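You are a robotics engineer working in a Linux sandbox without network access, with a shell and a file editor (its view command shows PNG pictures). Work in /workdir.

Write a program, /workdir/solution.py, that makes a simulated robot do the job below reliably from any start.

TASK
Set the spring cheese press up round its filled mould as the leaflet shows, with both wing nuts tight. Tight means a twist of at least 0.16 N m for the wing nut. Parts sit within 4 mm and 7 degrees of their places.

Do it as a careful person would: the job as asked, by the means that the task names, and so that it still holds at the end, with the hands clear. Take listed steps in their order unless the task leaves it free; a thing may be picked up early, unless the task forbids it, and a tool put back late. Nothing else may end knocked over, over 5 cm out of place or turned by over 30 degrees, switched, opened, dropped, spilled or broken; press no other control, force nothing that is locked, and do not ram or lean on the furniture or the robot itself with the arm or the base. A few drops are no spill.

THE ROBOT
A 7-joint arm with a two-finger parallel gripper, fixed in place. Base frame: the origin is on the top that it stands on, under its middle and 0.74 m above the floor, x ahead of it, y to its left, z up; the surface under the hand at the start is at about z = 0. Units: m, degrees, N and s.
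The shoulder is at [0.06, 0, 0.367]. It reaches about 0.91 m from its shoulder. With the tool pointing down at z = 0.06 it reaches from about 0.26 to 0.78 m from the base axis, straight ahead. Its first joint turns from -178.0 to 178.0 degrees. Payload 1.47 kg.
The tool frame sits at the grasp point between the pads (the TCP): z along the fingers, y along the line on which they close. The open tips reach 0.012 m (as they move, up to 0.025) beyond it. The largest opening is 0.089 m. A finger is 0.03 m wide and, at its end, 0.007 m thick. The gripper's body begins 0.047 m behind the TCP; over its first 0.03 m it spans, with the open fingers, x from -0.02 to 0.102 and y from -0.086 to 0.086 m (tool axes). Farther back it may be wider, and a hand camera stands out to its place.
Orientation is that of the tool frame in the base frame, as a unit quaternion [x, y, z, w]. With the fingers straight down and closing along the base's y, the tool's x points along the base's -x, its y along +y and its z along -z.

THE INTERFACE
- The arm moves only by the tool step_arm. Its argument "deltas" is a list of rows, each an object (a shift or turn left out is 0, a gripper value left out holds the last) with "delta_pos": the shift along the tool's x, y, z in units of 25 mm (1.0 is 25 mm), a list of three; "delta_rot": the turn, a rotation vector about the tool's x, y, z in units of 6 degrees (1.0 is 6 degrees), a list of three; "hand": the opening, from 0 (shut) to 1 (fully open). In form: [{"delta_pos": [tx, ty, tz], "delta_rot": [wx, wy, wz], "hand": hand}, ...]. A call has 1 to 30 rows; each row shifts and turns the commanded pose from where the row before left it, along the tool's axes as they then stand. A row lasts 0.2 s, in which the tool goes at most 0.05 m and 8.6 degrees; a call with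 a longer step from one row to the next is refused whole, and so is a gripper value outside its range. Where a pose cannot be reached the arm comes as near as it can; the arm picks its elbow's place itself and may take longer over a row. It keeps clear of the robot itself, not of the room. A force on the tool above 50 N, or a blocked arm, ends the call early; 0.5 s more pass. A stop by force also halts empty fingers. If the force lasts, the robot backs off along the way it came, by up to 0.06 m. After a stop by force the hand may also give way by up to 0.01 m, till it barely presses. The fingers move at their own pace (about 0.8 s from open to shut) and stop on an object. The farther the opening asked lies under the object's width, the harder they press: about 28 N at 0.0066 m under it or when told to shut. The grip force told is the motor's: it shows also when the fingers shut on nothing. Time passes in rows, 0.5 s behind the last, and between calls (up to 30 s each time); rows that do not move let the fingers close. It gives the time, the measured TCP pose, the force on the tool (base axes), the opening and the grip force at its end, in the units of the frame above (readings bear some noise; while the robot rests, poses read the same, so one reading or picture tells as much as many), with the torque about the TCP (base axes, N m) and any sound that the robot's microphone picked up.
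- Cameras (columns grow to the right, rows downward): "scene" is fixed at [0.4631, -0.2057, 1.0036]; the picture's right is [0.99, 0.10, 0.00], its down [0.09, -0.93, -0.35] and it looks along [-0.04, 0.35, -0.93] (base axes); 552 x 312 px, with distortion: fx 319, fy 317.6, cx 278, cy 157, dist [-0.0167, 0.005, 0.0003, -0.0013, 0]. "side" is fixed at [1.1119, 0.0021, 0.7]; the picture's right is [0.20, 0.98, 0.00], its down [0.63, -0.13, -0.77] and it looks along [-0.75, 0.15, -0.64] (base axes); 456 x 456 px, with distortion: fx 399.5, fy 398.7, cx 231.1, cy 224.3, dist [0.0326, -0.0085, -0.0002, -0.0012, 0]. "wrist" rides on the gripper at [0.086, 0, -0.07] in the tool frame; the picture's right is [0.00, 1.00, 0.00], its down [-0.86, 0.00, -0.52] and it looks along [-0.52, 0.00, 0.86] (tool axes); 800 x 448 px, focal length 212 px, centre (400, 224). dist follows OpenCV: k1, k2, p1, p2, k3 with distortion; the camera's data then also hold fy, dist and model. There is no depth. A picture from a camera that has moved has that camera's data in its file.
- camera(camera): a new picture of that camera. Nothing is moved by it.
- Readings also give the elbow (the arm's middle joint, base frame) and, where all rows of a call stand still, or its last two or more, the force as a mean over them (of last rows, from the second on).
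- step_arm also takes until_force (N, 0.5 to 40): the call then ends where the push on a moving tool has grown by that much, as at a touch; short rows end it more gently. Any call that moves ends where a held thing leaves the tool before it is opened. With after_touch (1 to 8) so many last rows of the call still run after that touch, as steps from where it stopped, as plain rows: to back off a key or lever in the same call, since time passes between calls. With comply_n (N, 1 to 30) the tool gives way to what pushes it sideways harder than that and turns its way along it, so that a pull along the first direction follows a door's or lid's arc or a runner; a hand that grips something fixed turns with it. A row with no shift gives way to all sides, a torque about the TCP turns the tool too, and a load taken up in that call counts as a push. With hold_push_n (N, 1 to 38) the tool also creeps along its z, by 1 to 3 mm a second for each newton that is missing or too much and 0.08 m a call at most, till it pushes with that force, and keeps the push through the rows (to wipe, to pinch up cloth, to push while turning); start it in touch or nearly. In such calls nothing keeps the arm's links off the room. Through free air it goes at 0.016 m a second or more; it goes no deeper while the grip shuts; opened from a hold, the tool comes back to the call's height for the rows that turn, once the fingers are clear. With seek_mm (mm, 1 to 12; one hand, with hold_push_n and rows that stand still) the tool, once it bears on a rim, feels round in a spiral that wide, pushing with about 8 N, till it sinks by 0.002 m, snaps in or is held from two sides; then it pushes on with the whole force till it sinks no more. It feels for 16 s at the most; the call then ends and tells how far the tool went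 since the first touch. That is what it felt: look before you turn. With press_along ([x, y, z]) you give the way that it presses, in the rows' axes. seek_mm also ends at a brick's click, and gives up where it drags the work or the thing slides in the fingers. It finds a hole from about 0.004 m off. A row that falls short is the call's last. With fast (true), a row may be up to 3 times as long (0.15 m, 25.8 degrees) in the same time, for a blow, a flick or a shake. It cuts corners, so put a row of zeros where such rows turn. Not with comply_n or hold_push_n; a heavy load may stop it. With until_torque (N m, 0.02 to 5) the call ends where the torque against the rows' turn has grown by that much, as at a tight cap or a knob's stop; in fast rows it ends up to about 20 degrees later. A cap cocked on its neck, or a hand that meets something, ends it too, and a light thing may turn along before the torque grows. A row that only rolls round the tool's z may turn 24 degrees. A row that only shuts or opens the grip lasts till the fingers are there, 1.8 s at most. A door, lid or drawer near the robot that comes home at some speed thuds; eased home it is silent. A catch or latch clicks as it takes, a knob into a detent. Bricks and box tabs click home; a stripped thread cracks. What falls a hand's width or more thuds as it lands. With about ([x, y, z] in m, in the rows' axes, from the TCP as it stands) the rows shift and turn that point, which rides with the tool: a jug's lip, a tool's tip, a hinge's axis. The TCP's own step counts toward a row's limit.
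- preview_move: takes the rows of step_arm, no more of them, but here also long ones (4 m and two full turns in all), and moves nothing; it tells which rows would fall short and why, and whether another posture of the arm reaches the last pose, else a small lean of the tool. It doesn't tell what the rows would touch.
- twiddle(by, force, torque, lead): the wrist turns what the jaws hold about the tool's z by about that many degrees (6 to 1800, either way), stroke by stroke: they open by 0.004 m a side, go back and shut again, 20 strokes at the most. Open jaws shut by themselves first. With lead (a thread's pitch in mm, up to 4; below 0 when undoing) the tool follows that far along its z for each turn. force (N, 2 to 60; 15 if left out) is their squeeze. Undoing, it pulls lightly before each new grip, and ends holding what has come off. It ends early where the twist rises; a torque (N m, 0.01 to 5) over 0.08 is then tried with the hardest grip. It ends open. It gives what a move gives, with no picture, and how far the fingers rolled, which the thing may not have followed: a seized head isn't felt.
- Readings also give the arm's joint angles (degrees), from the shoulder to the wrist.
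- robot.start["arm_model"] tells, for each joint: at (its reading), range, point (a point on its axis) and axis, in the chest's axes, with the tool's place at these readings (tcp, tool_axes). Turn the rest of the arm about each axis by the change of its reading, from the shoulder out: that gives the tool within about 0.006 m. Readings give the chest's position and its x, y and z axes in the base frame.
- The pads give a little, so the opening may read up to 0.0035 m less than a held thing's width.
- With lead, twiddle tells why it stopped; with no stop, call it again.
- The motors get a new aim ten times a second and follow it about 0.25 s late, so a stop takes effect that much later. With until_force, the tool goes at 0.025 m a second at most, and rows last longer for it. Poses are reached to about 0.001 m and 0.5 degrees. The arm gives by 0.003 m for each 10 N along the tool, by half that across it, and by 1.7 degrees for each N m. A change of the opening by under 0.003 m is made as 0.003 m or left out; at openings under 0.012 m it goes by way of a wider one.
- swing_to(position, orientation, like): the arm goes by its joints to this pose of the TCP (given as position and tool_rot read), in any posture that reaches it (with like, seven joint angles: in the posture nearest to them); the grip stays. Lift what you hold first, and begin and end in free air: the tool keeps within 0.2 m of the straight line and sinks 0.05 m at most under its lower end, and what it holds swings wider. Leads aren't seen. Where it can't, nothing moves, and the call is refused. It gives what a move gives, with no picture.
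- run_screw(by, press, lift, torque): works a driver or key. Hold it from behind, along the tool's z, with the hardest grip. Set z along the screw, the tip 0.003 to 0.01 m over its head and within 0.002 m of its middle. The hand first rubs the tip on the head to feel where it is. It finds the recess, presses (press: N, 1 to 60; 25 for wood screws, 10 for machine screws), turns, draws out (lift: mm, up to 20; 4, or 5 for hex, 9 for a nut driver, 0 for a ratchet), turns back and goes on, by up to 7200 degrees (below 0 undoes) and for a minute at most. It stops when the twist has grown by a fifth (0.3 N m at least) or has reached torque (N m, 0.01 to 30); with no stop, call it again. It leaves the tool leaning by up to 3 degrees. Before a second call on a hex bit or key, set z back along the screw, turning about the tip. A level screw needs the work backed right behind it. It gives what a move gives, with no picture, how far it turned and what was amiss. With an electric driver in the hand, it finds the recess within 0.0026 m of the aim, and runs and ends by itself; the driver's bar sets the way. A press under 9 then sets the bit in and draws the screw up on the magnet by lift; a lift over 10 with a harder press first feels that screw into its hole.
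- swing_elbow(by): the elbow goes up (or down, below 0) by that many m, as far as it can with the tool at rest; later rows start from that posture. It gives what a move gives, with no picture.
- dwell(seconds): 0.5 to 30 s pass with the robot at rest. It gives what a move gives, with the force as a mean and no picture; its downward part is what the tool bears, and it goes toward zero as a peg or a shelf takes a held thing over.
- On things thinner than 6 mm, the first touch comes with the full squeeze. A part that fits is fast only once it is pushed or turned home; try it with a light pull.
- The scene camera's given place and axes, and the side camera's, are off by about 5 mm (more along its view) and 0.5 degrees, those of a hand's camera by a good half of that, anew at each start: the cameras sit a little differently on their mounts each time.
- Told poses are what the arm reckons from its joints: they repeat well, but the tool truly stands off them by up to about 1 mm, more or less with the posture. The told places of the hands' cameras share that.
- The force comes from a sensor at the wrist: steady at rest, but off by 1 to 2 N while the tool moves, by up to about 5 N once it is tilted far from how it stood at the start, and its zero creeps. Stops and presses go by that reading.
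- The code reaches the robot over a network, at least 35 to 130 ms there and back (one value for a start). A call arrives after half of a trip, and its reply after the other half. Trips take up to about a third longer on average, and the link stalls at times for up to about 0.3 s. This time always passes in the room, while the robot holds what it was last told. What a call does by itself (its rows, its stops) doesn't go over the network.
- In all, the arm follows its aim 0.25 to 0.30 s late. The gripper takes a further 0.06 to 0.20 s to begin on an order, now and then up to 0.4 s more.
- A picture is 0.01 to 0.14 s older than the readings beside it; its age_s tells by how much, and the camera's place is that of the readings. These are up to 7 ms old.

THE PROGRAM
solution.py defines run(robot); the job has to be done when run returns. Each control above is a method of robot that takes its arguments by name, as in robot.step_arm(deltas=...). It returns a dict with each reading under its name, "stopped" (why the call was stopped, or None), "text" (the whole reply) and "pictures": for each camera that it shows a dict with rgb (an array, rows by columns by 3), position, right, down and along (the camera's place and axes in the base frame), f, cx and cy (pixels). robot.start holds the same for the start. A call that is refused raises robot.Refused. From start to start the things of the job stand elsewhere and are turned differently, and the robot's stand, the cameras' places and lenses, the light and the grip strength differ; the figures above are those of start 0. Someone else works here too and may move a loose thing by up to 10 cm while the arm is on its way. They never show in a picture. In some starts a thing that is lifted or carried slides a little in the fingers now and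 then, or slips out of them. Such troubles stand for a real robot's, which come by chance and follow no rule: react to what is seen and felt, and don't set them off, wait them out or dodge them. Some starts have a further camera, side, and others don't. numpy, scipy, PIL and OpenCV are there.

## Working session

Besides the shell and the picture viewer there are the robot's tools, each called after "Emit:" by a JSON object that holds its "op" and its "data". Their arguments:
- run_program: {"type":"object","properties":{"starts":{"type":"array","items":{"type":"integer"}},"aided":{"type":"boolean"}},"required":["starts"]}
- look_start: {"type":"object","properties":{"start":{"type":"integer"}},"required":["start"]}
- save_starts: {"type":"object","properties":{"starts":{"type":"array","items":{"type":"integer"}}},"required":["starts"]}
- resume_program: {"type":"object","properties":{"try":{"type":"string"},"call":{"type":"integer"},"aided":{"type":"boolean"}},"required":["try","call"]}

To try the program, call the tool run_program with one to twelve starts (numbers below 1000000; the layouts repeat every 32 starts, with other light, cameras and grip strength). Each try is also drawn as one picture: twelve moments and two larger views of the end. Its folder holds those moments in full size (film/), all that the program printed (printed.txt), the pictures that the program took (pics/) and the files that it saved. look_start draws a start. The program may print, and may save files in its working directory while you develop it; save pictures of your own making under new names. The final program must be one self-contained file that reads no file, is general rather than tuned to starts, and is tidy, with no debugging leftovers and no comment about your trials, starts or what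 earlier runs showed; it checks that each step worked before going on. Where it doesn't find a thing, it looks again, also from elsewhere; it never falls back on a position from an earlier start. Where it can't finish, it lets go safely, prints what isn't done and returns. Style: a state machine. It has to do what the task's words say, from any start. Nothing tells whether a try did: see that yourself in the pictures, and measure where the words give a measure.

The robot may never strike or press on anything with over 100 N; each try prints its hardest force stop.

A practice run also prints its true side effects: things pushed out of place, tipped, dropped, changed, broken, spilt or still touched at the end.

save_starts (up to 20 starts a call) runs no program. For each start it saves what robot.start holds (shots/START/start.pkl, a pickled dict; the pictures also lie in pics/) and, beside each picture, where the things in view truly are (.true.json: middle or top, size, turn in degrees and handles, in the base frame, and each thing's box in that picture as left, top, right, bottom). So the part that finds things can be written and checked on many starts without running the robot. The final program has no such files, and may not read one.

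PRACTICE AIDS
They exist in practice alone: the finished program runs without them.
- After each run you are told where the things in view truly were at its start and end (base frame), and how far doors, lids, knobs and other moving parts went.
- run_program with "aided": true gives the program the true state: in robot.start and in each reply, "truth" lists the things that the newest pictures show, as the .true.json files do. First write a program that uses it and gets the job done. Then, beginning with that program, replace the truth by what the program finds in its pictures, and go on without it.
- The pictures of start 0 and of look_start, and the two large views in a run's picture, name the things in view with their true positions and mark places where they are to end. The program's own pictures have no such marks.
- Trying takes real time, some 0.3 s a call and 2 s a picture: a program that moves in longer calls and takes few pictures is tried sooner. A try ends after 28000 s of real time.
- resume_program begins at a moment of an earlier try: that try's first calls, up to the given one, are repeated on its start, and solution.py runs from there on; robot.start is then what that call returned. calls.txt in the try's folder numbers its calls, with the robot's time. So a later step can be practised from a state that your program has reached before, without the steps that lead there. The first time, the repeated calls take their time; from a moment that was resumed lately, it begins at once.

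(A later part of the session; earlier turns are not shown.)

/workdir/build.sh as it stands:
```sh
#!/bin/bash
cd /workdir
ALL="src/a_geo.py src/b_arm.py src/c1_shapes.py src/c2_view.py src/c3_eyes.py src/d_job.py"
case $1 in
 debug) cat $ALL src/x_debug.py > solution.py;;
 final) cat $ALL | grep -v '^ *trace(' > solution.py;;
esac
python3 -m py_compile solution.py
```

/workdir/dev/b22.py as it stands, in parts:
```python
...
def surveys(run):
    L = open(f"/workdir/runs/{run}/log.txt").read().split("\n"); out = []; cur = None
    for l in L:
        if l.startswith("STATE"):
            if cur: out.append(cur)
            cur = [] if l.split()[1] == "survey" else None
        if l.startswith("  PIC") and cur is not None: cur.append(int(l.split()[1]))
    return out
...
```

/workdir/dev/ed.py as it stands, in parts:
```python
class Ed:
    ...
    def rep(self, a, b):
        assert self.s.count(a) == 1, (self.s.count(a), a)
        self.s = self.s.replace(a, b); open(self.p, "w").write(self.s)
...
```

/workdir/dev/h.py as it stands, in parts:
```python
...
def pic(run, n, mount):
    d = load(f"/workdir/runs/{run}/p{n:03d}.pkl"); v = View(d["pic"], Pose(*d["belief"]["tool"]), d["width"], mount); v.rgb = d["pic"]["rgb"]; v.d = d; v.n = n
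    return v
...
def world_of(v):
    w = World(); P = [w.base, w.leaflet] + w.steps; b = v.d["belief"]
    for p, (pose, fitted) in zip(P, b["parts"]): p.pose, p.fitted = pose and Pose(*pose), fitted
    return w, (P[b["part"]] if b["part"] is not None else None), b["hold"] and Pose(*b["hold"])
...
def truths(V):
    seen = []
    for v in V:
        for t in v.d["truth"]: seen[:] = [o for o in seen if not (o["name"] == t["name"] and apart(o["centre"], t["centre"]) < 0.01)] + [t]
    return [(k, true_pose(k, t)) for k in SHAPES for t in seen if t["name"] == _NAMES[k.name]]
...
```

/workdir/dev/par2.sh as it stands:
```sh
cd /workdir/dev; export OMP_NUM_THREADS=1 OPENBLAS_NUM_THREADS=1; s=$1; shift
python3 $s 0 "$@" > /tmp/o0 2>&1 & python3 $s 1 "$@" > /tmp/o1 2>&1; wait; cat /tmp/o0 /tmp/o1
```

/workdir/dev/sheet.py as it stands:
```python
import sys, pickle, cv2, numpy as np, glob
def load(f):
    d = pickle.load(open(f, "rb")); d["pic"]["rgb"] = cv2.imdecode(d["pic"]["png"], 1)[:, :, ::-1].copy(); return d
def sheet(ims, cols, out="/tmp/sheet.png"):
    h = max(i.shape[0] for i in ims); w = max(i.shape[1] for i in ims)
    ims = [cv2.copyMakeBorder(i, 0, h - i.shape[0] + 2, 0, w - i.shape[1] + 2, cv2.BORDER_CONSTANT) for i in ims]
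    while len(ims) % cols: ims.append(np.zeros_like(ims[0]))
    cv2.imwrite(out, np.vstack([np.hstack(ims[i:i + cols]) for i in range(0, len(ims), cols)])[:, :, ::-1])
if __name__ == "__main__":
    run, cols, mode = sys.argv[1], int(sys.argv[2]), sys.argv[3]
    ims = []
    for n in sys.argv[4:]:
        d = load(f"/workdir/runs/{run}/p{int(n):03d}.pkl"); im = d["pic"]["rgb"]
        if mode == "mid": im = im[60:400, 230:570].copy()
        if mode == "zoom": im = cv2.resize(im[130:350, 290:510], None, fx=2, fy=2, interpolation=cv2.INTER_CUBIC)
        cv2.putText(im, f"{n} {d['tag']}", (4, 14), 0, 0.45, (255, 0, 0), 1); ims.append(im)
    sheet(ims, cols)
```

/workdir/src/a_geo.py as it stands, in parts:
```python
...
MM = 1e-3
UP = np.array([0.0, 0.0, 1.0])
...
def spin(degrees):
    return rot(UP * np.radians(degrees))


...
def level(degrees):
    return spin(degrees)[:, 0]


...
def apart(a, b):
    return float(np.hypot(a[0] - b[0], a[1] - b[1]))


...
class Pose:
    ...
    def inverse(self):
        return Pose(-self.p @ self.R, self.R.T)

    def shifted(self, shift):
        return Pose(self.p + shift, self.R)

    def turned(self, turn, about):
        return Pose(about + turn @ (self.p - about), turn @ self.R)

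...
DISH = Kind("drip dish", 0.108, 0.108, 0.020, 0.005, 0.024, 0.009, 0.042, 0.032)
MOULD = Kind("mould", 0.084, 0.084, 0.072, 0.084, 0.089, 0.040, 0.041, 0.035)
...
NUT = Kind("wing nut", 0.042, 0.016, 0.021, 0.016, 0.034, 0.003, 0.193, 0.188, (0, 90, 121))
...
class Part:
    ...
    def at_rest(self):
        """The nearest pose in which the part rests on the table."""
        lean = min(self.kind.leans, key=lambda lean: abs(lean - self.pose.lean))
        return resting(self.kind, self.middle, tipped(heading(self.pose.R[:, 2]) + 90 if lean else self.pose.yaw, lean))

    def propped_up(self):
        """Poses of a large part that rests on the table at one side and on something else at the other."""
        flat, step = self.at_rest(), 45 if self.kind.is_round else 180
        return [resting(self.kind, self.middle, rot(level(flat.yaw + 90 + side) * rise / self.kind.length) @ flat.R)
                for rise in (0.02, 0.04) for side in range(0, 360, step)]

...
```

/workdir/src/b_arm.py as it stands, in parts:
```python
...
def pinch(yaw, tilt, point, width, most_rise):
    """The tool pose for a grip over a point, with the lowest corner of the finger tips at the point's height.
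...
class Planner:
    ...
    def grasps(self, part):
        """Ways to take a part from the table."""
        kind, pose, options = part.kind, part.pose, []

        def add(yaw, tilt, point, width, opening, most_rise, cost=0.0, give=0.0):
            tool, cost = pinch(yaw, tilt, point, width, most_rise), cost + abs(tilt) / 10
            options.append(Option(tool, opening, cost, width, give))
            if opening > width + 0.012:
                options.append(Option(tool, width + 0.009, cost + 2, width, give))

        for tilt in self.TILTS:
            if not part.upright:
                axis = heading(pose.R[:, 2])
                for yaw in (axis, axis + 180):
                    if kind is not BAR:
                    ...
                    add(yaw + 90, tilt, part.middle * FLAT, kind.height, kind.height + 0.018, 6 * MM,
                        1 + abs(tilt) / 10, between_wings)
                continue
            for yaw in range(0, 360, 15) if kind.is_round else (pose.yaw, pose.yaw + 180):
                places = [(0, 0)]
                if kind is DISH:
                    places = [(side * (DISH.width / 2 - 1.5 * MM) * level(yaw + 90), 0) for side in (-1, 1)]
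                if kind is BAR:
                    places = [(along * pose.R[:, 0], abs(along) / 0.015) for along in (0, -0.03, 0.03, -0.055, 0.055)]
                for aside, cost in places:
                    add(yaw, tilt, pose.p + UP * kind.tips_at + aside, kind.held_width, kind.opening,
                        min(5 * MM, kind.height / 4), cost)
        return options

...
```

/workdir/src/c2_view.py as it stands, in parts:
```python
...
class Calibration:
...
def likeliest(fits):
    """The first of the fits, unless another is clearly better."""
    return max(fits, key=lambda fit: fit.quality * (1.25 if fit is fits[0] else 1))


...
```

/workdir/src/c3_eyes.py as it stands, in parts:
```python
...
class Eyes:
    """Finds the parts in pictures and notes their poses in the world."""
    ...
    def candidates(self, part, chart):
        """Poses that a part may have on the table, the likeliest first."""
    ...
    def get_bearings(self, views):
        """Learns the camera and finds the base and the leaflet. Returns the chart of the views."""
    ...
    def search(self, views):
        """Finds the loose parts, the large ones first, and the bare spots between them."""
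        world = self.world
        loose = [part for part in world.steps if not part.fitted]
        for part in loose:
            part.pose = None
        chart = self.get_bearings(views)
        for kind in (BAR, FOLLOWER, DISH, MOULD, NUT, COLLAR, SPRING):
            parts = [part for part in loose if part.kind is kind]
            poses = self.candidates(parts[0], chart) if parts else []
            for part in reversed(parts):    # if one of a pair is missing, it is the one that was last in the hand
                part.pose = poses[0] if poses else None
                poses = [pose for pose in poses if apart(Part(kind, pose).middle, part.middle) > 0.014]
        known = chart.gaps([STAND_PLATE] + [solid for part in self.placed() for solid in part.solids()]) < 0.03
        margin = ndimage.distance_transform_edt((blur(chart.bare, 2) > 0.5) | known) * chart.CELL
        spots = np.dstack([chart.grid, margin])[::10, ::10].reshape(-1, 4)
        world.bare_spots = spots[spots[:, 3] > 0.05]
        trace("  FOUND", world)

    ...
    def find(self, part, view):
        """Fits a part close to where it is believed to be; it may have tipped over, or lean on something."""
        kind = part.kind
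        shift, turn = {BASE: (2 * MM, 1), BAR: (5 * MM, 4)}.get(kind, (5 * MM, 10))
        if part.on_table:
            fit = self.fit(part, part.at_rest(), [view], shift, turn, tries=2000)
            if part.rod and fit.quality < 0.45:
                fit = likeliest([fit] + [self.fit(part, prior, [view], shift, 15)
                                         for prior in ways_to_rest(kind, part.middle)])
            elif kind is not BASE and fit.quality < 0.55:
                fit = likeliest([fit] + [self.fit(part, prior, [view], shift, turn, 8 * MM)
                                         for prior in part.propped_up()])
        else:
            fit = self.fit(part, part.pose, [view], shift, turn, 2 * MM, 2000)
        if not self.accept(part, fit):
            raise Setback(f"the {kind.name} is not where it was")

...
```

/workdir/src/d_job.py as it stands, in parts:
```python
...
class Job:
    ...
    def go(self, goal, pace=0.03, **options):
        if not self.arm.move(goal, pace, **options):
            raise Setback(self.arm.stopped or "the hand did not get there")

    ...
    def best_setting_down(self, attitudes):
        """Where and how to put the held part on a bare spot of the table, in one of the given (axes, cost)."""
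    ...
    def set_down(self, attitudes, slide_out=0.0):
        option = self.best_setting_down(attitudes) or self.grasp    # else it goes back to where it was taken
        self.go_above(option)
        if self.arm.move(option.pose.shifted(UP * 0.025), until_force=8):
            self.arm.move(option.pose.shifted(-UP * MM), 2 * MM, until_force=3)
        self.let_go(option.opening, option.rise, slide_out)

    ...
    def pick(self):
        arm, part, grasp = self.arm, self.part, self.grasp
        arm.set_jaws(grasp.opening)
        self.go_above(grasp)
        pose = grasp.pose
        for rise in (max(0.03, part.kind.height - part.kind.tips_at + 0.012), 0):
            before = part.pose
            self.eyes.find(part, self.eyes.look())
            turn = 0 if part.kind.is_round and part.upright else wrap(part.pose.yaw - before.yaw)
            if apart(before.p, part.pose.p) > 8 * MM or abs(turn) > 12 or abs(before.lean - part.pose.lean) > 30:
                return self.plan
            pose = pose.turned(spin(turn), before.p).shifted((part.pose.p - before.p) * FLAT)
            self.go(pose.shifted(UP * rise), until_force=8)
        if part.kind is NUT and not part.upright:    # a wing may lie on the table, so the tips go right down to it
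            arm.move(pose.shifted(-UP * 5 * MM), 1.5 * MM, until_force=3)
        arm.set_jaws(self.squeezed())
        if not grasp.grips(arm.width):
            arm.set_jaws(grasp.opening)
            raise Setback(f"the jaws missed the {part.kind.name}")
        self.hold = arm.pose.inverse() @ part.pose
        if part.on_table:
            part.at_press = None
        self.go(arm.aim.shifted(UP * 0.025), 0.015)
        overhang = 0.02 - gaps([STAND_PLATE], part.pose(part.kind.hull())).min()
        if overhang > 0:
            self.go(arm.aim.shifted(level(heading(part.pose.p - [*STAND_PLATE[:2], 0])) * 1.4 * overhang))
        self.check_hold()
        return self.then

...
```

```bash
cd /workdir && sed -n 1,12p dev/b20.py; cat src/c2_view.py; cat src/x_debug.py
```

```text
exec(open('/workdir/dev/h.py').read())
part_i=int(sys.argv[1])
def calib(run):
    f=f"/workdir/dev/cal_{run}.pkl"
    if not os.path.exists(f):
        m=Calibration(); V=[pic(run,n,m) for n in range(5,11)]; learn_table_colour(V,m); learn_mount(V,m); pickle.dump((m.mount.p,m.mount.R,m.warmth,m.light,m.offset),open(f,'wb'))
    a=pickle.load(open(f,'rb')); return Calibration(Pose(a[0],a[1]),a[2],a[3],a[4])
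if __name__=="__main__":
  runs=sorted(os.path.basename(r) for p in sys.argv[2:] for r in glob.glob(f'/workdir/runs/{p}*'))[part_i::2]
  stat={}
  for run in runs:
    c=calib(run); last=''


# ---------------------------------------------------------------- pictures

def sample(image, pixels):
    pixels = np.asarray(pixels, np.float32)
    values = cv2.remap(image, pixels.reshape(len(pixels), -1, 2), None, cv2.INTER_LINEAR)
    return values.reshape(pixels.shape[:-1] + image.shape[2:])


def blur(image, sigma):
    return cv2.GaussianBlur(image, (0, 0), sigma)


def ramp(values, zero, one):
    return np.clip((values - zero) / (one - zero), 0, 1).astype(np.float32)


def surroundings(image):
    """The image without its small things."""
    coarse = ndimage.median_filter(cv2.resize(image, None, fx=0.25, fy=0.25, interpolation=cv2.INTER_AREA), 11)
    return cv2.resize(coarse, image.shape[::-1])


@dataclass
class Calibration:
    mount: Pose = field(default_factory=lambda: Pose(np.zeros(3)))    # the camera's true pose in its told frame
    warmth: float = 0.0      # of the table's colour
    light: float = 0.0
    offset: np.ndarray = field(default_factory=lambda: np.zeros(3))    # of the tool's told places from the camera's


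class View:
    """A picture of the hand's camera."""

    def __init__(self, picture, tool, opening, calibration):
        axes = Rotation.from_matrix(np.transpose([picture["right"], picture["down"], picture["along"]])).as_matrix()
        self.told, self.calibration = Pose(np.array(picture["position"], float), axes), calibration
        self.focal, self.centre = picture["f"], np.array([picture["cx"], picture["cy"]]) - 0.5
        self.tool, self.in_the_way = tool, [(tool, hand_bodies(opening)), (Pose(np.zeros(3)), STAND_BODIES)]
        rgb = blur(picture["rgb"].astype(np.float32), 0.6)
        self.size = np.array(rgb.shape[1::-1])
        red, green, blue = np.log(rgb + 4).transpose(2, 0, 1)
        self.light, self.warmth = (red + green + blue) / 3, blur(red - (green + blue) / 2, 0.7)
        scale = 8 * (blur(rgb.mean(2), 6)[..., None] + 25)
        self.slopes = [cv2.Sobel(rgb, cv2.CV_32F, dx, 1 - dx) / scale for dx in (1, 0)]
        self.likenesses = {}

    @property
    def camera(self):
        return (self.told @ self.calibration.mount).shifted(self.calibration.offset)

    def project(self, points):
        local = self.camera.inverse()(points)
        return local[..., :2] / np.maximum(local[..., 2:], MM) * self.focal + self.centre

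    def on_table(self, pixels):
        camera = self.camera
        rays = np.c_[(pixels - self.centre) / self.focal, np.ones(len(pixels))] @ camera.R.T
        return camera.p - rays * camera.p[2] / np.minimum(rays[:, 2:], -1e-3)

    def shows(self, points, things):
        framed = (np.abs(self.project(points) - self.size / 2) < self.size / 2 - 4).all(1)
        return framed & ~hidden(points, self.camera.p, self.in_the_way + things)

    def open_table(self, things):
        """An image that is 1 where nothing stands between the camera and the table."""
        pixels = np.dstack(np.meshgrid(*(np.arange(1.5, size, 4) for size in self.size)))
        covered = hidden(self.on_table(pixels.reshape(-1, 2)), self.camera.p, self.in_the_way + things)
        clear = cv2.erode(1 - covered.reshape(pixels.shape[:2]).astype(np.float32), np.ones((2, 2)))
        return cv2.resize(clear, self.light.shape[::-1])

    def bare(self):
        """An image that is 1 where the colour is the table's, in light or shade."""
        too_light = min(self.calibration.light + 0.7, np.log(240))
        glare = ramp(cv2.dilate(self.light, np.ones((5, 5))), too_light - 0.15, too_light)
        return ramp(self.warmth - self.calibration.warmth, 0.19, 0.11) * (1 - glare)

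    def colour_match(self, kind):
        """An image that is 1 where the colour suits a kind of part."""
        warmer = self.warmth - self.calibration.warmth
        if kind in (BASE, FOLLOWER, BAR, NUT):
            glint = ramp(self.light, np.log(215), np.log(235)) if kind is NUT else 0
            return np.maximum(ramp(warmer, 0.25, 0.42), glint)
        neutral = ramp(warmer, 0.52, 0.36)
        if kind is COLLAR:
            return neutral * ramp(warmer, 0.04, 0.12) * ramp(self.light - self.calibration.light, 0, -0.4)
        if kind is SPRING:
            sparkle = np.sqrt(blur((self.light - blur(self.light, 2)) ** 2, 2))
            return neutral * ramp(warmer, 0.04, 0.14) * ramp(sparkle, 0.03, 0.08)
        if kind is LEAFLET:
            printed = np.sqrt(blur((self.light - blur(self.light, 3)) ** 2, 8))
            return ramp(printed, 0.04, 0.12) * (1 - self.bare())
        return neutral * (1 - self.bare())

    def likeness(self, kind):
        if kind not in self.likenesses:
            self.likenesses[kind] = self.colour_match(kind)
        return self.likenesses[kind]

    def edges(self, kind, pose, things):
        """The edge points of a part that show in this picture, in the part's frame."""
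        edges = np.vstack([edge for body in SHAPES[kind] for edge in body.edges(pose.inverse()(self.camera.p))])
        return edges[self.shows(pose(edges[:, 0]), [(pose, SHAPES[kind]), *things])]

    def normals(self, points, directions):
        """Where edge points lie in the picture, and the way across the edge there."""
        pixels = self.project(points)
        along = self.project(points + directions * 0.1 * MM) - pixels
        return pixels, along[..., ::-1] * [1, -1] / (np.linalg.norm(along, axis=-1, keepdims=True) + 1e-9)

    def contrast(self, pixels, normals):
        """How sharply the colour changes across an edge, and not along it."""
        dx, dy = (sample(slope, pixels) for slope in self.slopes)
        nx, ny = normals[..., :1].astype(np.float32), normals[..., 1:].astype(np.float32)
        across, along = np.linalg.norm(dx * nx + dy * ny, axis=-1), np.linalg.norm(dx * ny - dy * nx, axis=-1)
        return np.maximum(across - 0.5 * along, 0)


def belief(contrast):
    return contrast ** 2 / (contrast ** 2 + 0.04 ** 2)


class Fit:
    """Fits a part's edges to pictures.

    The part may shift along and turn about the axes of a frame, by about spread (three lengths, three angles)."""
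    STEPS = np.arange(-4, 4.1, 0.5)

    def __init__(self, kind, prior, frame, spread, views, things):
        self.kind, self.prior, self.frame, self.views, self.things = kind, prior, frame, views, things
        self.spread = np.r_[spread[:3], np.radians(spread[3:])]
        self.pose, self.quality = prior, 0.0

    def moved(self, changes):
        """Places and axes of the part after changes (m, 6), which are in units of the spread."""
        changes = changes * self.spread
        turns = Rotation.from_rotvec(changes[:, 3:] @ self.frame.R.T).as_matrix()
        return self.frame(changes[:, :3]) + turns @ (self.prior.p - self.frame.p), turns @ self.prior.R

    def posed(self, change):
        places, axes = self.moved(change[None])
        return Pose(places[0], axes[0])

    def seen(self, change):
        sights = [(view, view.edges(self.kind, self.posed(change), self.things)) for view in self.views]
        return [(view, edges) for view, edges in sights if len(edges) > 8]

    def drawn(self, view, edges, changes):
        places, axes = self.moved(changes)
        turns = axes.transpose(0, 2, 1)
        return view.normals(edges[:, 0] @ turns + places[:, None], edges[:, 1] @ turns)

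    def refine(self, change, sights):
        """Pulls the edge points to the nearest edges in the pictures. Returns the change and the share that met one."""
        for reach in (2.5, 2, 1.5, 1.2, 1, 1):
            rows, misses, weights = [], [], []
            for view, edges in sights:
                pixels, normals = self.drawn(view, edges, change + np.vstack([np.zeros(6), 1e-3 * np.eye(6)]))
                rows.append(((pixels[1:] - pixels[0]) * normals[0]).sum(-1).T / 1e-3)
                across = normals[0][:, None]
                profile = view.contrast(pixels[0][:, None] + across * self.STEPS[:, None], across)
                left, here, right = profile[:, :-2], profile[:, 1:-1], profile[:, 2:]
                peaks = self.STEPS[1:-1] + 0.25 * (right - left) / np.maximum(2 * here - left - right, 1e-6)
                worth = ((here >= left) & (here > right)) * belief(here) / (1 + (peaks / reach) ** 2) ** 2
                best = np.arange(len(edges)), worth.argmax(1)
                misses.append(peaks[best] * (worth[best] > 0))
                weights.append(worth[best])
            J, miss, weight = np.vstack(rows), np.concatenate(misses), np.concatenate(weights)
            trust = weight * 150 / len(weight)
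            change = change + np.linalg.solve(J.T * trust @ J + np.eye(6), J.T * trust @ miss - change)
        return change, weight.sum() / (len(weight) + 10)

    def filled(self):
        """The share of the part's outline that is filled with its colour."""
        points = self.pose(np.vstack([body.core for body in SHAPES[self.kind][:1 if self.kind is BASE else None]]))
        shares = [sample(view.likeness(self.kind), view.project(points))[view.shows(points, self.things)]
                  for view in self.views]
        return np.concatenate(shares + [[1]]).mean()

    def solve(self, tries):
        """Tries poses at random within the spread, and refines the best of them."""
        sights = self.seen(np.zeros(6))
        if not sights:
            return self
        changes = np.random.default_rng(0).normal(size=(tries, 6)) * np.linspace(0, 1.3, tries)[:, None] ** 0.5
        stride = 1 + sum(len(edges) for _, edges in sights) // 150
        scores = np.hstack([belief(view.contrast(*self.drawn(view, edges[::stride], changes)))
                            for view, edges in sights]).mean(1)
        found = [self.refine(change, sights) for change in changes[[0, *np.argsort(-scores)[:1 + tries // 400]]]]
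        change = max(found, key=lambda result: result[1] - 0.004 * result[0] @ result[0])[0]
        sights = self.seen(change)
        if sights:
            change, met = self.refine(change, sights)
            self.pose = self.posed(change)
            self.quality = met * self.filled()
        return self


def best_fit(kind, prior, frame, spread, views, things, tries):
    """A fit that, in a single view of a spring, also tries where its wire ends."""
    fits = []
    for phase in range(0, 360, 45 if kind is SPRING and len(views) == 1 else 360):
        turn = Pose(np.zeros(3), spin(phase))
        fits.append(Fit(kind, prior @ turn, frame, spread, views, things).solve(tries))
        fits[-1].pose = fits[-1].pose @ turn.inverse()
    return max(fits, key=lambda fit: fit.quality)


def likeliest(fits):
    """The first of the fits, unless another is clearly better."""
    return max(fits, key=lambda fit: fit.quality * (1.25 if fit is fits[0] else 1))


class FingerFit(Fit):
    """Fits the open fingers, which tells how the camera is shifted on its mount."""

    def __init__(self, view):
        spread = (3 * MM, 3 * MM, 6 * MM, 0.3, 0.3, 0.3)
        super().__init__(None, view.tool, Pose(view.tool.p, view.camera.R), spread, [view], [])

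    def seen(self, change):
        return [(self.views[0], finger_outline())]

    def filled(self):
        return 1


import pickle as _pickle
np.set_printoptions(precision=4, suppress=True, linewidth=250)
_state = {"n": 0, "truth": [], "old": []}
def _err(kind, pose):
    t = true_near(kind, pose(UP * kind.height / 2), _state["truth"] + _state["old"] * (not any(t["name"] == _NAMES[kind.name] for t in _state["truth"]))) if _state["truth"] else None
    if not t: return f"at {np.round(pose(UP * kind.height / 2), 4)} yaw {pose.yaw:.0f} lean {pose.lean:.0f}"
    b = true_pose(kind, t); mid = UP * kind.height / 2
    return f"err {np.round((pose(mid) - b(mid)) * 1e3, 1)} yaw {0 if kind.is_round and pose.lean < 45 else wrap(pose.yaw - b.yaw, 180):.1f} lean {pose.lean:.0f}/{t['tilt']}"
def _text(x):
    if isinstance(x, Fit): return f"q {x.quality:.2f} " + _err(x.kind, x.pose)
    if isinstance(x, World):
        keep = _state["truth"]; _state["truth"] = _state["old"]
        out = "".join(f"\n    {p.kind.name} " + (_err(p.kind, p.pose) if p.pose else "NONE") for p in [x.base, x.leaflet] + x.steps if not p.fitted)
        _state["truth"] = keep; return out
    return str(x)
def trace(*a):
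    if a[0] == "STATE": _state["tag"] = f"{a[1]} {a[2]}"
    with open("log.txt", "a") as f: f.write(" ".join(map(_text, a)) + "\n")
def _logged(name):
    inner = getattr(Arm, name)
    def outer(self, *a, **k):
        try: return inner(self, *a, **k)
        finally:
            r = self.reply
            trace(f"  {r['time_s']:.1f} {name} p", self.pose.p, "e", np.round((self.pose.p - self.aim.p) * 1e3, 1), np.round(np.degrees(rotvec(self.pose.R @ self.aim.R.T)), 1), "F", self.force, "T", self.torque, "w", self.width, np.round(np.degrees(self.q)).astype(int), (self.stopped or "")[:70], r.get("sound", ""), list(k.items()) or "")
    setattr(Arm, name, outer)
_read = Arm.read
def _read2(self, reply): self.reply = reply; _read(self, reply)
Arm.read = _read2
for _n in ("follow", "swing", "set_jaws", "rest"): _logged(_n)
def _picture(self, tag=""):
    r = self.robot.camera(camera="wrist"); _state["n"] += 1; _state["truth"] = r.get("truth", [])
    if _state["n"] == 1: trace("KEYS", list(r), list(r["pictures"]["wrist"]))
    if _state.get("tag", "").split()[0] not in ("survey", "look_round") or _state.get("prev", "") != _state.get("tag"): _state["old"] = []
    _state["prev"] = _state.get("tag")
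    for t in _state["truth"]: _state["old"] = [o for o in _state["old"] if not (o["name"] == t["name"] and apart(o["centre"], t["centre"]) < 0.01)] + [t]
    pic = dict(r["pictures"]["wrist"]); pic["png"] = cv2.imencode(".png", pic.pop("rgb")[:, :, ::-1])[1]
    _pickle.dump(dict(pic=pic, truth=_state["truth"], width=self.width, tag=tag or _state.get("tag", ""), q=self.q, belief=_belief()), open(f"p{_state['n']:03d}.pkl", "wb"))
    trace("  PIC", _state["n"], tag)
    return r["pictures"]["wrist"]
Arm.picture = _picture
_NAMES = {"base": "press base", "drip dish": "drip dish", "mould": "filled cheese mould", "follower": "cheese follower", "cross bar": "cross bar", "spring": "press spring", "collar": "thrust collar", "wing nut": "wing nut", "leaflet": "cheese press leaflet"}
def true_pose(kind, t):
    c = np.array(t["centre"])
    if kind is BASE or kind is LEAFLET: return Pose(c * FLAT, spin(t["yaw"]))
    R = spin(t["yaw"]) @ rot([np.radians(t["tilt"] if t["tilt"] > 45 else 0), 0, 0])
    return Pose(c - R[:, 2] * kind.height / 2, R)
def true_near(kind, p, truth=None):
    T = [t for t in (truth or _state["truth"]) if t["name"] == _NAMES[kind.name]]
    return min(T, key=lambda t: np.linalg.norm(np.array(t["centre"]) - p)) if T else None
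_job_init = Job.__init__
def _job_init2(self, robot): _job_init(self, robot); _state["job"] = self
Job.__init__ = _job_init2
def _belief():
    j = _state["job"]; w = j.world; P = [w.base, w.leaflet] + w.steps
    return dict(parts=[(p.pose and (p.pose.p, p.pose.R), p.fitted) for p in P], part=P.index(j.part) if j.part else None, hold=j.hold and (j.hold.p, j.hold.R), tool=(j.arm.pose.p, j.arm.pose.R))
```

```bash
cd /workdir && time bash dev/par2.sh b23.py 038,039
```

```text
038_start288 21 fol 0.52/0.53
038_start290 
038_start292 
038_start294 22 fol 0.48/0.51
038_start296 12 dri 0.51/0.32 | 21 fol 0.53/0.58
038_start298 12 dri 0.47/0.35 | 21 fol 0.51/0.54 | 22 fol 0.53/0.56
039_start300 12 dri 0.55/0.55
039_start302 11 dri 0.47/0.48 | 12 dri 0.50/0.52 | 19 dri 0.28/0.54 lean 18/19 err [0. 1. 1.] | 20 dri 0.21/0.49 lean 19/19 err [0. 1. 0.] | 27 dri 0.21/0.30 lean 23/19 err [119. -91.  -4.] | 34 dri 0.41/0.69 lean 18/19 err [ 1.  0. -1.] | 35 dri 0.32/0.45 lean 22/19 err [ 0.  1. -1.] | 43 dri 0.54/0.56
039_start304 12 dri 0.50/0.45 | 21 fol 0.51/0.53
039_start306 11 dri 0.52/0.52 | 12 dri 0.47/0.46 | 21 fol 0.51/0.54 | 22 fol 0.54/0.57
039_start309 11 dri 0.53/0.55 | 12 dri 0.48/0.42 | 27 cro 0.19/0.21
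039_start315 11 dri 0.49/0.51 | 12 dri 0.46/0.42 | 21 fol 0.51/0.52 | 22 fol 0.54/0.58
038_start289 11 dri 0.52/0.54 | 12 dri 0.51/0.53 | 22 fol 0.44/0.53 lean 3/0 err [ 1.  0. -3.]
038_start291 11 dri 0.54/0.52 | 12 dri 0.44/0.33 | 19 dri 0.50/0.52 | 20 dri 0.46/0.47 | 29 fol 0.50/0.54 | 30 fol 0.53/0.58 | 37 fol 0.51/0.55 | 38 fol 0.48/0.51
038_start293 11 dri 0.55/0.50 | 12 dri 0.48/0.42 | 21 fol 0.49/0.52
038_start295 11 dri 0.49/0.49 | 12 dri 0.44/0.45 | 21 fol 0.50/0.51 | 22 fol 0.52/0.59
038_start297 21 fol 0.55/0.55
038_start299 12 dri 0.51/0.37 | 21 fol 0.55/0.55
039_start301 12 dri 0.44/0.32
039_start303 
039_start305 12 dri 0.50/0.44
039_start307 12 dri 0.43/0.37
039_start310 
039_start317 11 dri 0.50/0.50 | 12 dri 0.43/0.43 | 22 fol 0.50/0.55
real	0m51.496s
user	1m35.573s
sys	0m4.107s
```

```bash
cd /workdir && cat dev/ed.py && cat dev/b22.py && python3 - <<'EOF'
import sys; sys.path.insert(0,'dev')
from ed import Ed
e=Ed('c3_eyes')
e.rep('''                fit = likeliest([fit] + [self.fit(part, prior, [view], shift, turn, 8 * MM)
                                         for prior in part.propped_up()])
''','''                propped = [self.fit(part, prior, [view], shift, turn, 8 * MM) for prior in part.propped_up()]
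                fit = likeliest([fit] + [other for other in propped if other.quality > 0.38])
''')
e=Ed('b_arm')
e.rep('''        """Ways to take a part from the table."""
        kind, pose, options = part.kind, part.pose, []

        def add(yaw, tilt, point, width, opening, most_rise, cost=0.0, give=0.0):
            tool, cost = pinch(yaw, tilt, point, width, most_rise), cost + abs(tilt) / 10
''','''        """Ways to take a part; if it leans on something, the hand leans with it."""
        kind, pose, options = part.kind, part.pose, []
        slant = pose.R @ spin(-pose.yaw) if part.upright else np.eye(3)

        def add(yaw, tilt, point, width, opening, most_rise, cost=0.0, give=0.0):
            tool, cost = pinch(yaw, tilt, point, width, most_rise).turned(slant, pose.p), cost + abs(tilt) / 10
''')
e.rep('''places = [(along * pose.R[:, 0], abs(along) / 0.015) for along in (0, -0.03, 0.03, -0.055, 0.055)]''',
'''places = [(along * level(pose.yaw), abs(along) / 0.015) for along in (0, -.03, .03, -.055, .055)]''')
e=Ed('d_job')
e.rep('''            if apart(before.p, part.pose.p) > 8 * MM or abs(turn) > 12 or abs(before.lean - part.pose.lean) > 30:
                return self.plan
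''','''            tilt = (before.inverse() @ part.pose).lean
            if apart(before.p, part.pose.p) > 8 * MM or abs(turn) > 12 or tilt > (7 if part.upright else 30):
                return self.plan
''')
e.rep('''            self.go(pose.shifted(UP * rise), until_force=8)
        if part.kind is NUT and''','''            self.go(pose.shifted(rise * (part.pose.R[:, 2] if part.upright else UP)), until_force=8)
        if part.kind is NUT and''')
EOF
grep -n "self.part.pose.R, 0" src/d_job.py
```

```text
class Ed:
    def __init__(self, name): self.p = f"/workdir/src/{name}.py"; self.s = open(self.p).read()
    def rep(self, a, b):
        assert self.s.count(a) == 1, (self.s.count(a), a)
        self.s = self.s.replace(a, b); open(self.p, "w").write(self.s)
    def between(self, a, b, new):
        i = self.s.index(a); j = self.s.index(b, i + 1)
        self.s = self.s[:i] + new + self.s[j:]; open(self.p, "w").write(self.s)
# replay later surveys: list small-part candidates, true or false
from h import *
import re, h
def surveys(run):
    L = open(f"/workdir/runs/{run}/log.txt").read().split("\n"); out = []; cur = None
    for l in L:
        if l.startswith("STATE"):
            if cur: out.append(cur)
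            cur = [] if l.split()[1] == "survey" else None
        if l.startswith("  PIC") and cur is not None: cur.append(int(l.split()[1]))
    return out
def replay(run, pics, show=False):
    cal = Calibration(); V = [pic(run, n, cal) for n in pics]
    w, part, _ = world_of(V[-1]); e = Eyes(None, w); e.calibration = cal
    T = truths(V); res = []
    inner = Eyes.candidates
    def cands(self, part, chart):
        rec = []
        old = Eyes.LEAST_MERIT; Eyes.LEAST_MERIT = {k: 0 for k in old}; m = []
        h.trace = lambda *a: m.extend(a[2]) if a[0].strip() == "CANDIDATES" else None
        poses = inner(self, part, chart); Eyes.LEAST_MERIT = old; m = sorted(m, reverse=True)
        if part.rod:
            for merit, pose in zip(m, poses):
                mid = Part(part.kind, pose).middle
                ok = any(k is part.kind and apart(Part(k, p).middle, mid) < 0.012 and p.p[2] < 0.03 for k, p in T)
                res.append((part.kind.name, merit, ok, mid, pose))
        return [p for merit, p in zip(m, poses) if merit > old[part.kind]]
    Eyes.candidates = cands
    try: e.search(V)
    finally: Eyes.candidates = inner
    return V, w, res, T
if __name__ == "__main__":
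    runs = [f.split("/")[-2] for p in sys.argv[1].split(",") for f in sorted(glob.glob(f"/workdir/runs/{p}*/log.txt"))]
    k, n = (int(sys.argv[2]), int(sys.argv[3])) if len(sys.argv) > 2 else (0, 1)
    jobs = [(run, pics) for run in runs for pics in surveys(run)[1:]]
    for run, pics in jobs[k::n]:
        V, w, res, T = replay(run, pics)
        line = f"{run} {pics[0]} fitted {sum(p.fitted for p in w.steps)}"
        for kind in (SPRING, COLLAR, NUT):
            R = [r for r in res if r[0] == kind.name]; n_true = sum(1 for k_, p in T if k_ is kind and p.p[2] < 0.03)
            if R: 
                f = [r for r in R if not r[2]][:1]
                line += f" | {kind.name[:3]} {n_true} T{[r[1] for r in R if r[2]]} F{[r[1] for r in f]}" + (f"@{np.round(w.base.pose.inverse()(f[0][3])[:2], 2)}" if f and f[0][1] > Eyes.LEAST_MERIT[kind] else "")
        print(line, flush=True)
249:        self.set_down([(self.part.pose.R, 0)])
429:            self.set_down([(self.part.pose.R, 0)])
441:            self.set_down([(self.part.pose.R, 0)])
```

```bash
cd /workdir && python3 - <<'EOF'
import sys; sys.path.insert(0,'dev')
from ed import Ed
e=Ed('d_job')
e.s=e.s.replace("self.set_down([(self.part.pose.R, 0)])","self.set_down()")
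e.rep('''    def set_down(self, attitudes, slide_out=0.0):
        option = self.best_setting_down(attitudes) or self.grasp    # else it goes back to where it was taken
''','''    def set_down(self, attitudes=(), slide_out=0.0):
        """Puts the held part on a bare spot, or else back where it was taken."""
        option = self.best_setting_down(attitudes or [(self.part.at_rest().R, 0)]) or self.grasp
''')
e=Ed('b_arm')
e.rep('''places = [(along * level(pose.yaw), abs(along) / 0.015) for along in (0, -.03, .03, -.055, .055)]''',
'''places = [(along * MM * level(pose.yaw), abs(along) / 15) for along in (0, -30, 30, -55, 55)]''')
EOF
cat > dev/b24.py <<'EOF'
# replay surveys: merits of dish and mould candidates when neither excludes the other
from h import *
import h
from b22 import surveys
k = int(sys.argv[1]); runs = [f.split("/")[-2] for p in sys.argv[2].split(",") for f in sorted(glob.glob(f"/workdir/runs/{p}*/log.txt"))]
for run in runs[k::2]:
  for pics in surveys(run):
    cal = Calibration(); V = [pic(run, n, cal) for n in pics]
    w, part, _ = world_of(V[-1]); e = Eyes(None, w); e.calibration = cal
    if w.steps[0].fitted: continue
    T = truths(V)
    for p in w.steps: p.pose = None
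    chart = e.get_bearings(V); line = f"{run} {pics[0]}"
    for p in (w.steps[3], w.steps[2]): p.pose = (e.candidates(p, chart) or [None])[0]
    Eyes.LEAST_MERIT[DISH] = Eyes.LEAST_MERIT[MOULD] = 0
    for p in w.steps[:2]:
        m = []
        h.trace = lambda *a: m.extend(a[2]) if a[0].strip() == "CANDIDATES" else None
        poses = e.candidates(p, chart); m = sorted(m, reverse=True)
        def what(pose):
            k_, q = min(T, key=lambda t: apart(t[1].p, pose.p)); return k_.name[:3] if apart(q.p, pose.p) < 0.04 else "-"
        line += f" | {p.kind.name[:3]}: " + " ".join(f"{what(q)} {a}" for a, q in list(zip(m, poses))[:2])
    print(line, flush=True)
EOF
time bash dev/par2.sh b24.py 038,039,037
```

```text
038_start288 5 | dri: dri 0.46 mou 0.11 | mou: mou 0.54 dri 0.06
038_start290 5 | dri: dri 0.37 mou 0.13 | mou: mou 0.58 - 0.1
038_start292 5 | dri: dri 0.51 mou 0.15 | mou: mou 0.69 - 0.17
038_start294 5 | dri: dri 0.43 mou 0.13 | mou: mou 0.59 - 0.14
038_start296 5 | dri: dri 0.38 mou 0.12 | mou: mou 0.55 dri 0.06
038_start298 5 | dri: dri 0.35 - 0.13 | mou: mou 0.55 dri 0.09
039_start300 5 | dri: dri 0.48 - 0.15 | mou: mou 0.64 - 0.1
039_start302 5 | dri: dri 0.31 mou 0.15 | mou: mou 0.57 - 0.02
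039_start302 13 | dri: dri 0.19 - 0.12 | mou: mou 0.57 - 0.09
039_start302 21 | dri: mou 0.21 dri 0.19 | mou: mou 0.67 dri 0.11
039_start302 28 | dri: dri 0.15 mou 0.12 | mou: mou 0.6 - 0.16
039_start302 36 | dri: dri 0.43 - 0.13 | mou: mou 0.61 - 0.09
039_start304 5 | dri: dri 0.38 mou 0.19 | mou: mou 0.53 dri 0.09
039_start306 5 | dri: dri 0.36 mou 0.16 | mou: mou 0.55 dri 0.09
039_start309 5 | dri: dri 0.42 mou 0.14 | mou: mou 0.54 - 0.15
039_start315 5 | dri: dri 0.37 mou 0.1 | mou: mou 0.5 - 0.0
037_start243 5 | dri: dri 0.29 mou 0.14 | mou: mou 0.54 - 0.05
037_start245 5 | dri: dri 0.45 mou 0.14 | mou: mou 0.6 dri 0.1
037_start245 13 | dri: dri 0.45 mou 0.11 | mou: mou 0.53 - 0.0
037_start247 5 | dri: dri 0.56 mou 0.11 | mou: mou 0.61 - 0.0
037_start247 13 | dri: dri 0.53 mou 0.12 | mou: mou 0.63 dri 0.15
037_start249 5 | dri: dri 0.35 mou 0.12 | mou: mou 0.48 - 0.08
037_start251 5 | dri: dri 0.46 mou 0.13 | mou: mou 0.66 - 0.0
037_start253 5 | dri: dri 0.47 mou 0.12 | mou: mou 0.63 - 0.1
038_start289 5 | dri: dri 0.43 mou 0.1 | mou: mou 0.53 dri 0.06
038_start291 5 | dri: dri 0.29 mou 0.1 | mou: mou 0.47 - 0.0
038_start291 13 | dri: dri 0.32 - 0.1 | mou: mou 0.46 - 0.06
038_start293 5 | dri: dri 0.42 mou 0.14 | mou: mou 0.51 - 0.01
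038_start295 5 | dri: dri 0.34 mou 0.13 | mou: mou 0.61 - 0.02
038_start297 5 | dri: dri 0.54 mou 0.21 | mou: mou 0.51 dri 0.08
038_start299 5 | dri: dri 0.4 mou 0.11 | mou: mou 0.49 - 0.01
039_start301 5 | dri: dri 0.45 mou 0.15 | mou: mou 0.67 dri 0.14
039_start303 5 | dri: dri 0.49 mou 0.11 | mou: mou 0.63 dri 0.08
039_start305 5 | dri: dri 0.46 mou 0.12 | mou: mou 0.55 - 0.08
039_start307 5 | dri: dri 0.41 mou 0.15 | mou: mou 0.66 - 0.19
039_start310 5 | dri: dri 0.54 mou 0.1 | mou: mou 0.59 - 0.0
039_start317 5 | dri: dri 0.29 mou 0.12 | mou: mou 0.51 - 0.08
037_start244 5 | dri: dri 0.43 mou 0.12 | mou: mou 0.58 dri 0.1
037_start246 5 | dri: dri 0.44 mou 0.11 | mou: mou 0.56 - 0.0
037_start248 5 | dri: dri 0.38 mou 0.15 | mou: mou 0.6 - 0.11
037_start250 5 | dri: dri 0.41 mou 0.14 | mou: mou 0.56 - 0.05
037_start252 5 | dri: dri 0.34 mou 0.11 | mou: mou 0.47 - 0.0
037_start254 5 | dri: dri 0.3 mou 0.2 | mou: mou 0.57 - 0.1
real	7m28.542s
user	13m8.221s
sys	0m5.193s
```

```bash
cd /workdir && sed -i 's/for kind in (BAR, FOLLOWER, DISH, MOULD, NUT/for kind in (BAR, FOLLOWER, MOULD, DISH, NUT/' src/c3_eyes.py && ./build.sh debug && sed -n 25,60p runs/039_start302/calls.txt | cut -c1-160; grep -n "STATE\|SETBACK" runs/039_start302/log.txt | head -40
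```

```text
25 69.2 s swing_to
26 70.2 s step_arm
27 70.3 s camera
28 73.9 s step_arm
29 73.9 s camera
30 75.9 s step_arm
31 77.2 s step_arm
32 78.3 s step_arm
33 79.2 s step_arm
34 81.0 s step_arm
35 82.1 s dwell
36 83.8 s step_arm
37 85.4 s step_arm
38 85.5 s camera
39 87.7 s swing_to
40 87.8 s camera
41 89.4 s swing_to
42 89.5 s camera
43 91.0 s swing_to
44 91.1 s camera
45 93.4 s swing_to
46 93.5 s camera
47 96.1 s swing_to
48 96.2 s camera
49 128.4 s step_arm
50 129.7 s swing_to
51 131.8 s swing_to
52 133.2 s swing_to
53 135.7 s swing_to
54 135.8 s camera
55 139.3 s step_arm
56 139.4 s camera
57 140.6 s dwell
58 144.0 s step_arm
59 145.7 s step_arm
60 145.8 s camera
1:STATE look_round None
28:STATE survey None
64:STATE choose None
65:STATE plan drip dish
66:STATE pick drip dish
79:STATE carry drip dish
81:SETBACK the drip dish has slipped
82:STATE recover drip dish
85:STATE survey drip dish
121:STATE choose drip dish
122:STATE plan drip dish
123:STATE pick drip dish
133:SETBACK the drip dish is not where it was
134:STATE recover drip dish
137:STATE survey drip dish
173:STATE choose drip dish
174:STATE plan drip dish
175:STATE pick drip dish
180:SETBACK the drip dish is not where it was
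181:STATE recover drip dish
184:STATE survey drip dish
220:STATE choose drip dish
221:STATE plan drip dish
222:STATE pick drip dish
233:SETBACK stopped in row 2: the force on the tool changed by as much as was asked; the commanded pose now lies on the row's line, as far along as the tool got
234:STATE recover drip dish
237:STATE survey drip dish
273:STATE choose drip dish
274:STATE plan drip dish
275:STATE pick drip dish
288:STATE carry drip dish
293:STATE align drip dish
302:STATE enter drip dish
306:STATE lower drip dish
310:STATE check_fit drip dish
314:STATE note_fit drip dish
315:STATE choose drip dish
316:STATE plan mould
317:STATE pick mould
330:STATE carry mould
```

Emit:
{"op": "resume_program", "data": {"try": "039_start302", "call": 37, "aided": true}}

```text
start 302: the program ran to its end; ended at 998 s after 488 calls; force stops 0; side effects: none; picture: runs/040_start302/film.png
truly, at the start (base frame, m): press base middle [0.33, 0.292, 0.096], turned 5.0 degrees; drip dish middle [0.094, 0.277, 0.01], turned -5.0 degrees; filled cheese mould middle [0.05, 0.397, 0.036], turned 91.0 degrees; cheese follower middle [0.532, 0.389, 0.022], turned -169.0 degrees; cross bar middle [0.338, 0.166, 0.009], turned 178.0 degrees; press spring middle [0.332, 0.417, 0.014], turned 33.0 degrees; thrust collar middle [0.279, 0.084, 0.005], turned -151.0 degrees; press spring middle [0.448, 0.406, 0.014], turned -165.0 degrees; thrust collar middle [0.574, 0.107, 0.005], turned -165.0 degrees; wing nut middle [0.69, 0.189, 0.008], turned -112.0 degrees; wing nut middle [0.521, 0.208, 0.008], turned 57.0 degrees
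truly, at the end (base frame, m): press base middle [0.331, 0.291, 0.096], turned 6.0 degrees; drip dish middle [0.331, 0.292, 0.042], turned 11.0 degrees; filled cheese mould middle [0.331, 0.291, 0.071], turned 7.0 degrees; cheese follower middle [0.332, 0.291, 0.103], turned -119.0 degrees; cross bar middle [0.331, 0.291, 0.134], turned -175.0 degrees; press spring middle [0.418, 0.3, 0.157], turned 99.0 degrees; thrust collar middle [0.243, 0.283, 0.175], turned -62.0 degrees; press spring middle [0.244, 0.283, 0.157], turned -129.0 degrees; thrust collar middle [0.418, 0.299, 0.175], turned -40.0 degrees; wing nut middle [0.243, 0.283, 0.191], turned 102.0 degrees; wing nut middle [0.419, 0.299, 0.191], turned 84.0 degrees; cheese press leaflet middle [0.355, 0.569, 0.133], turned 0.0 degrees
carry: the held thing left the tool; the commanded pose is now the measured one
The press is set up, and both wing nuts are tight.
```

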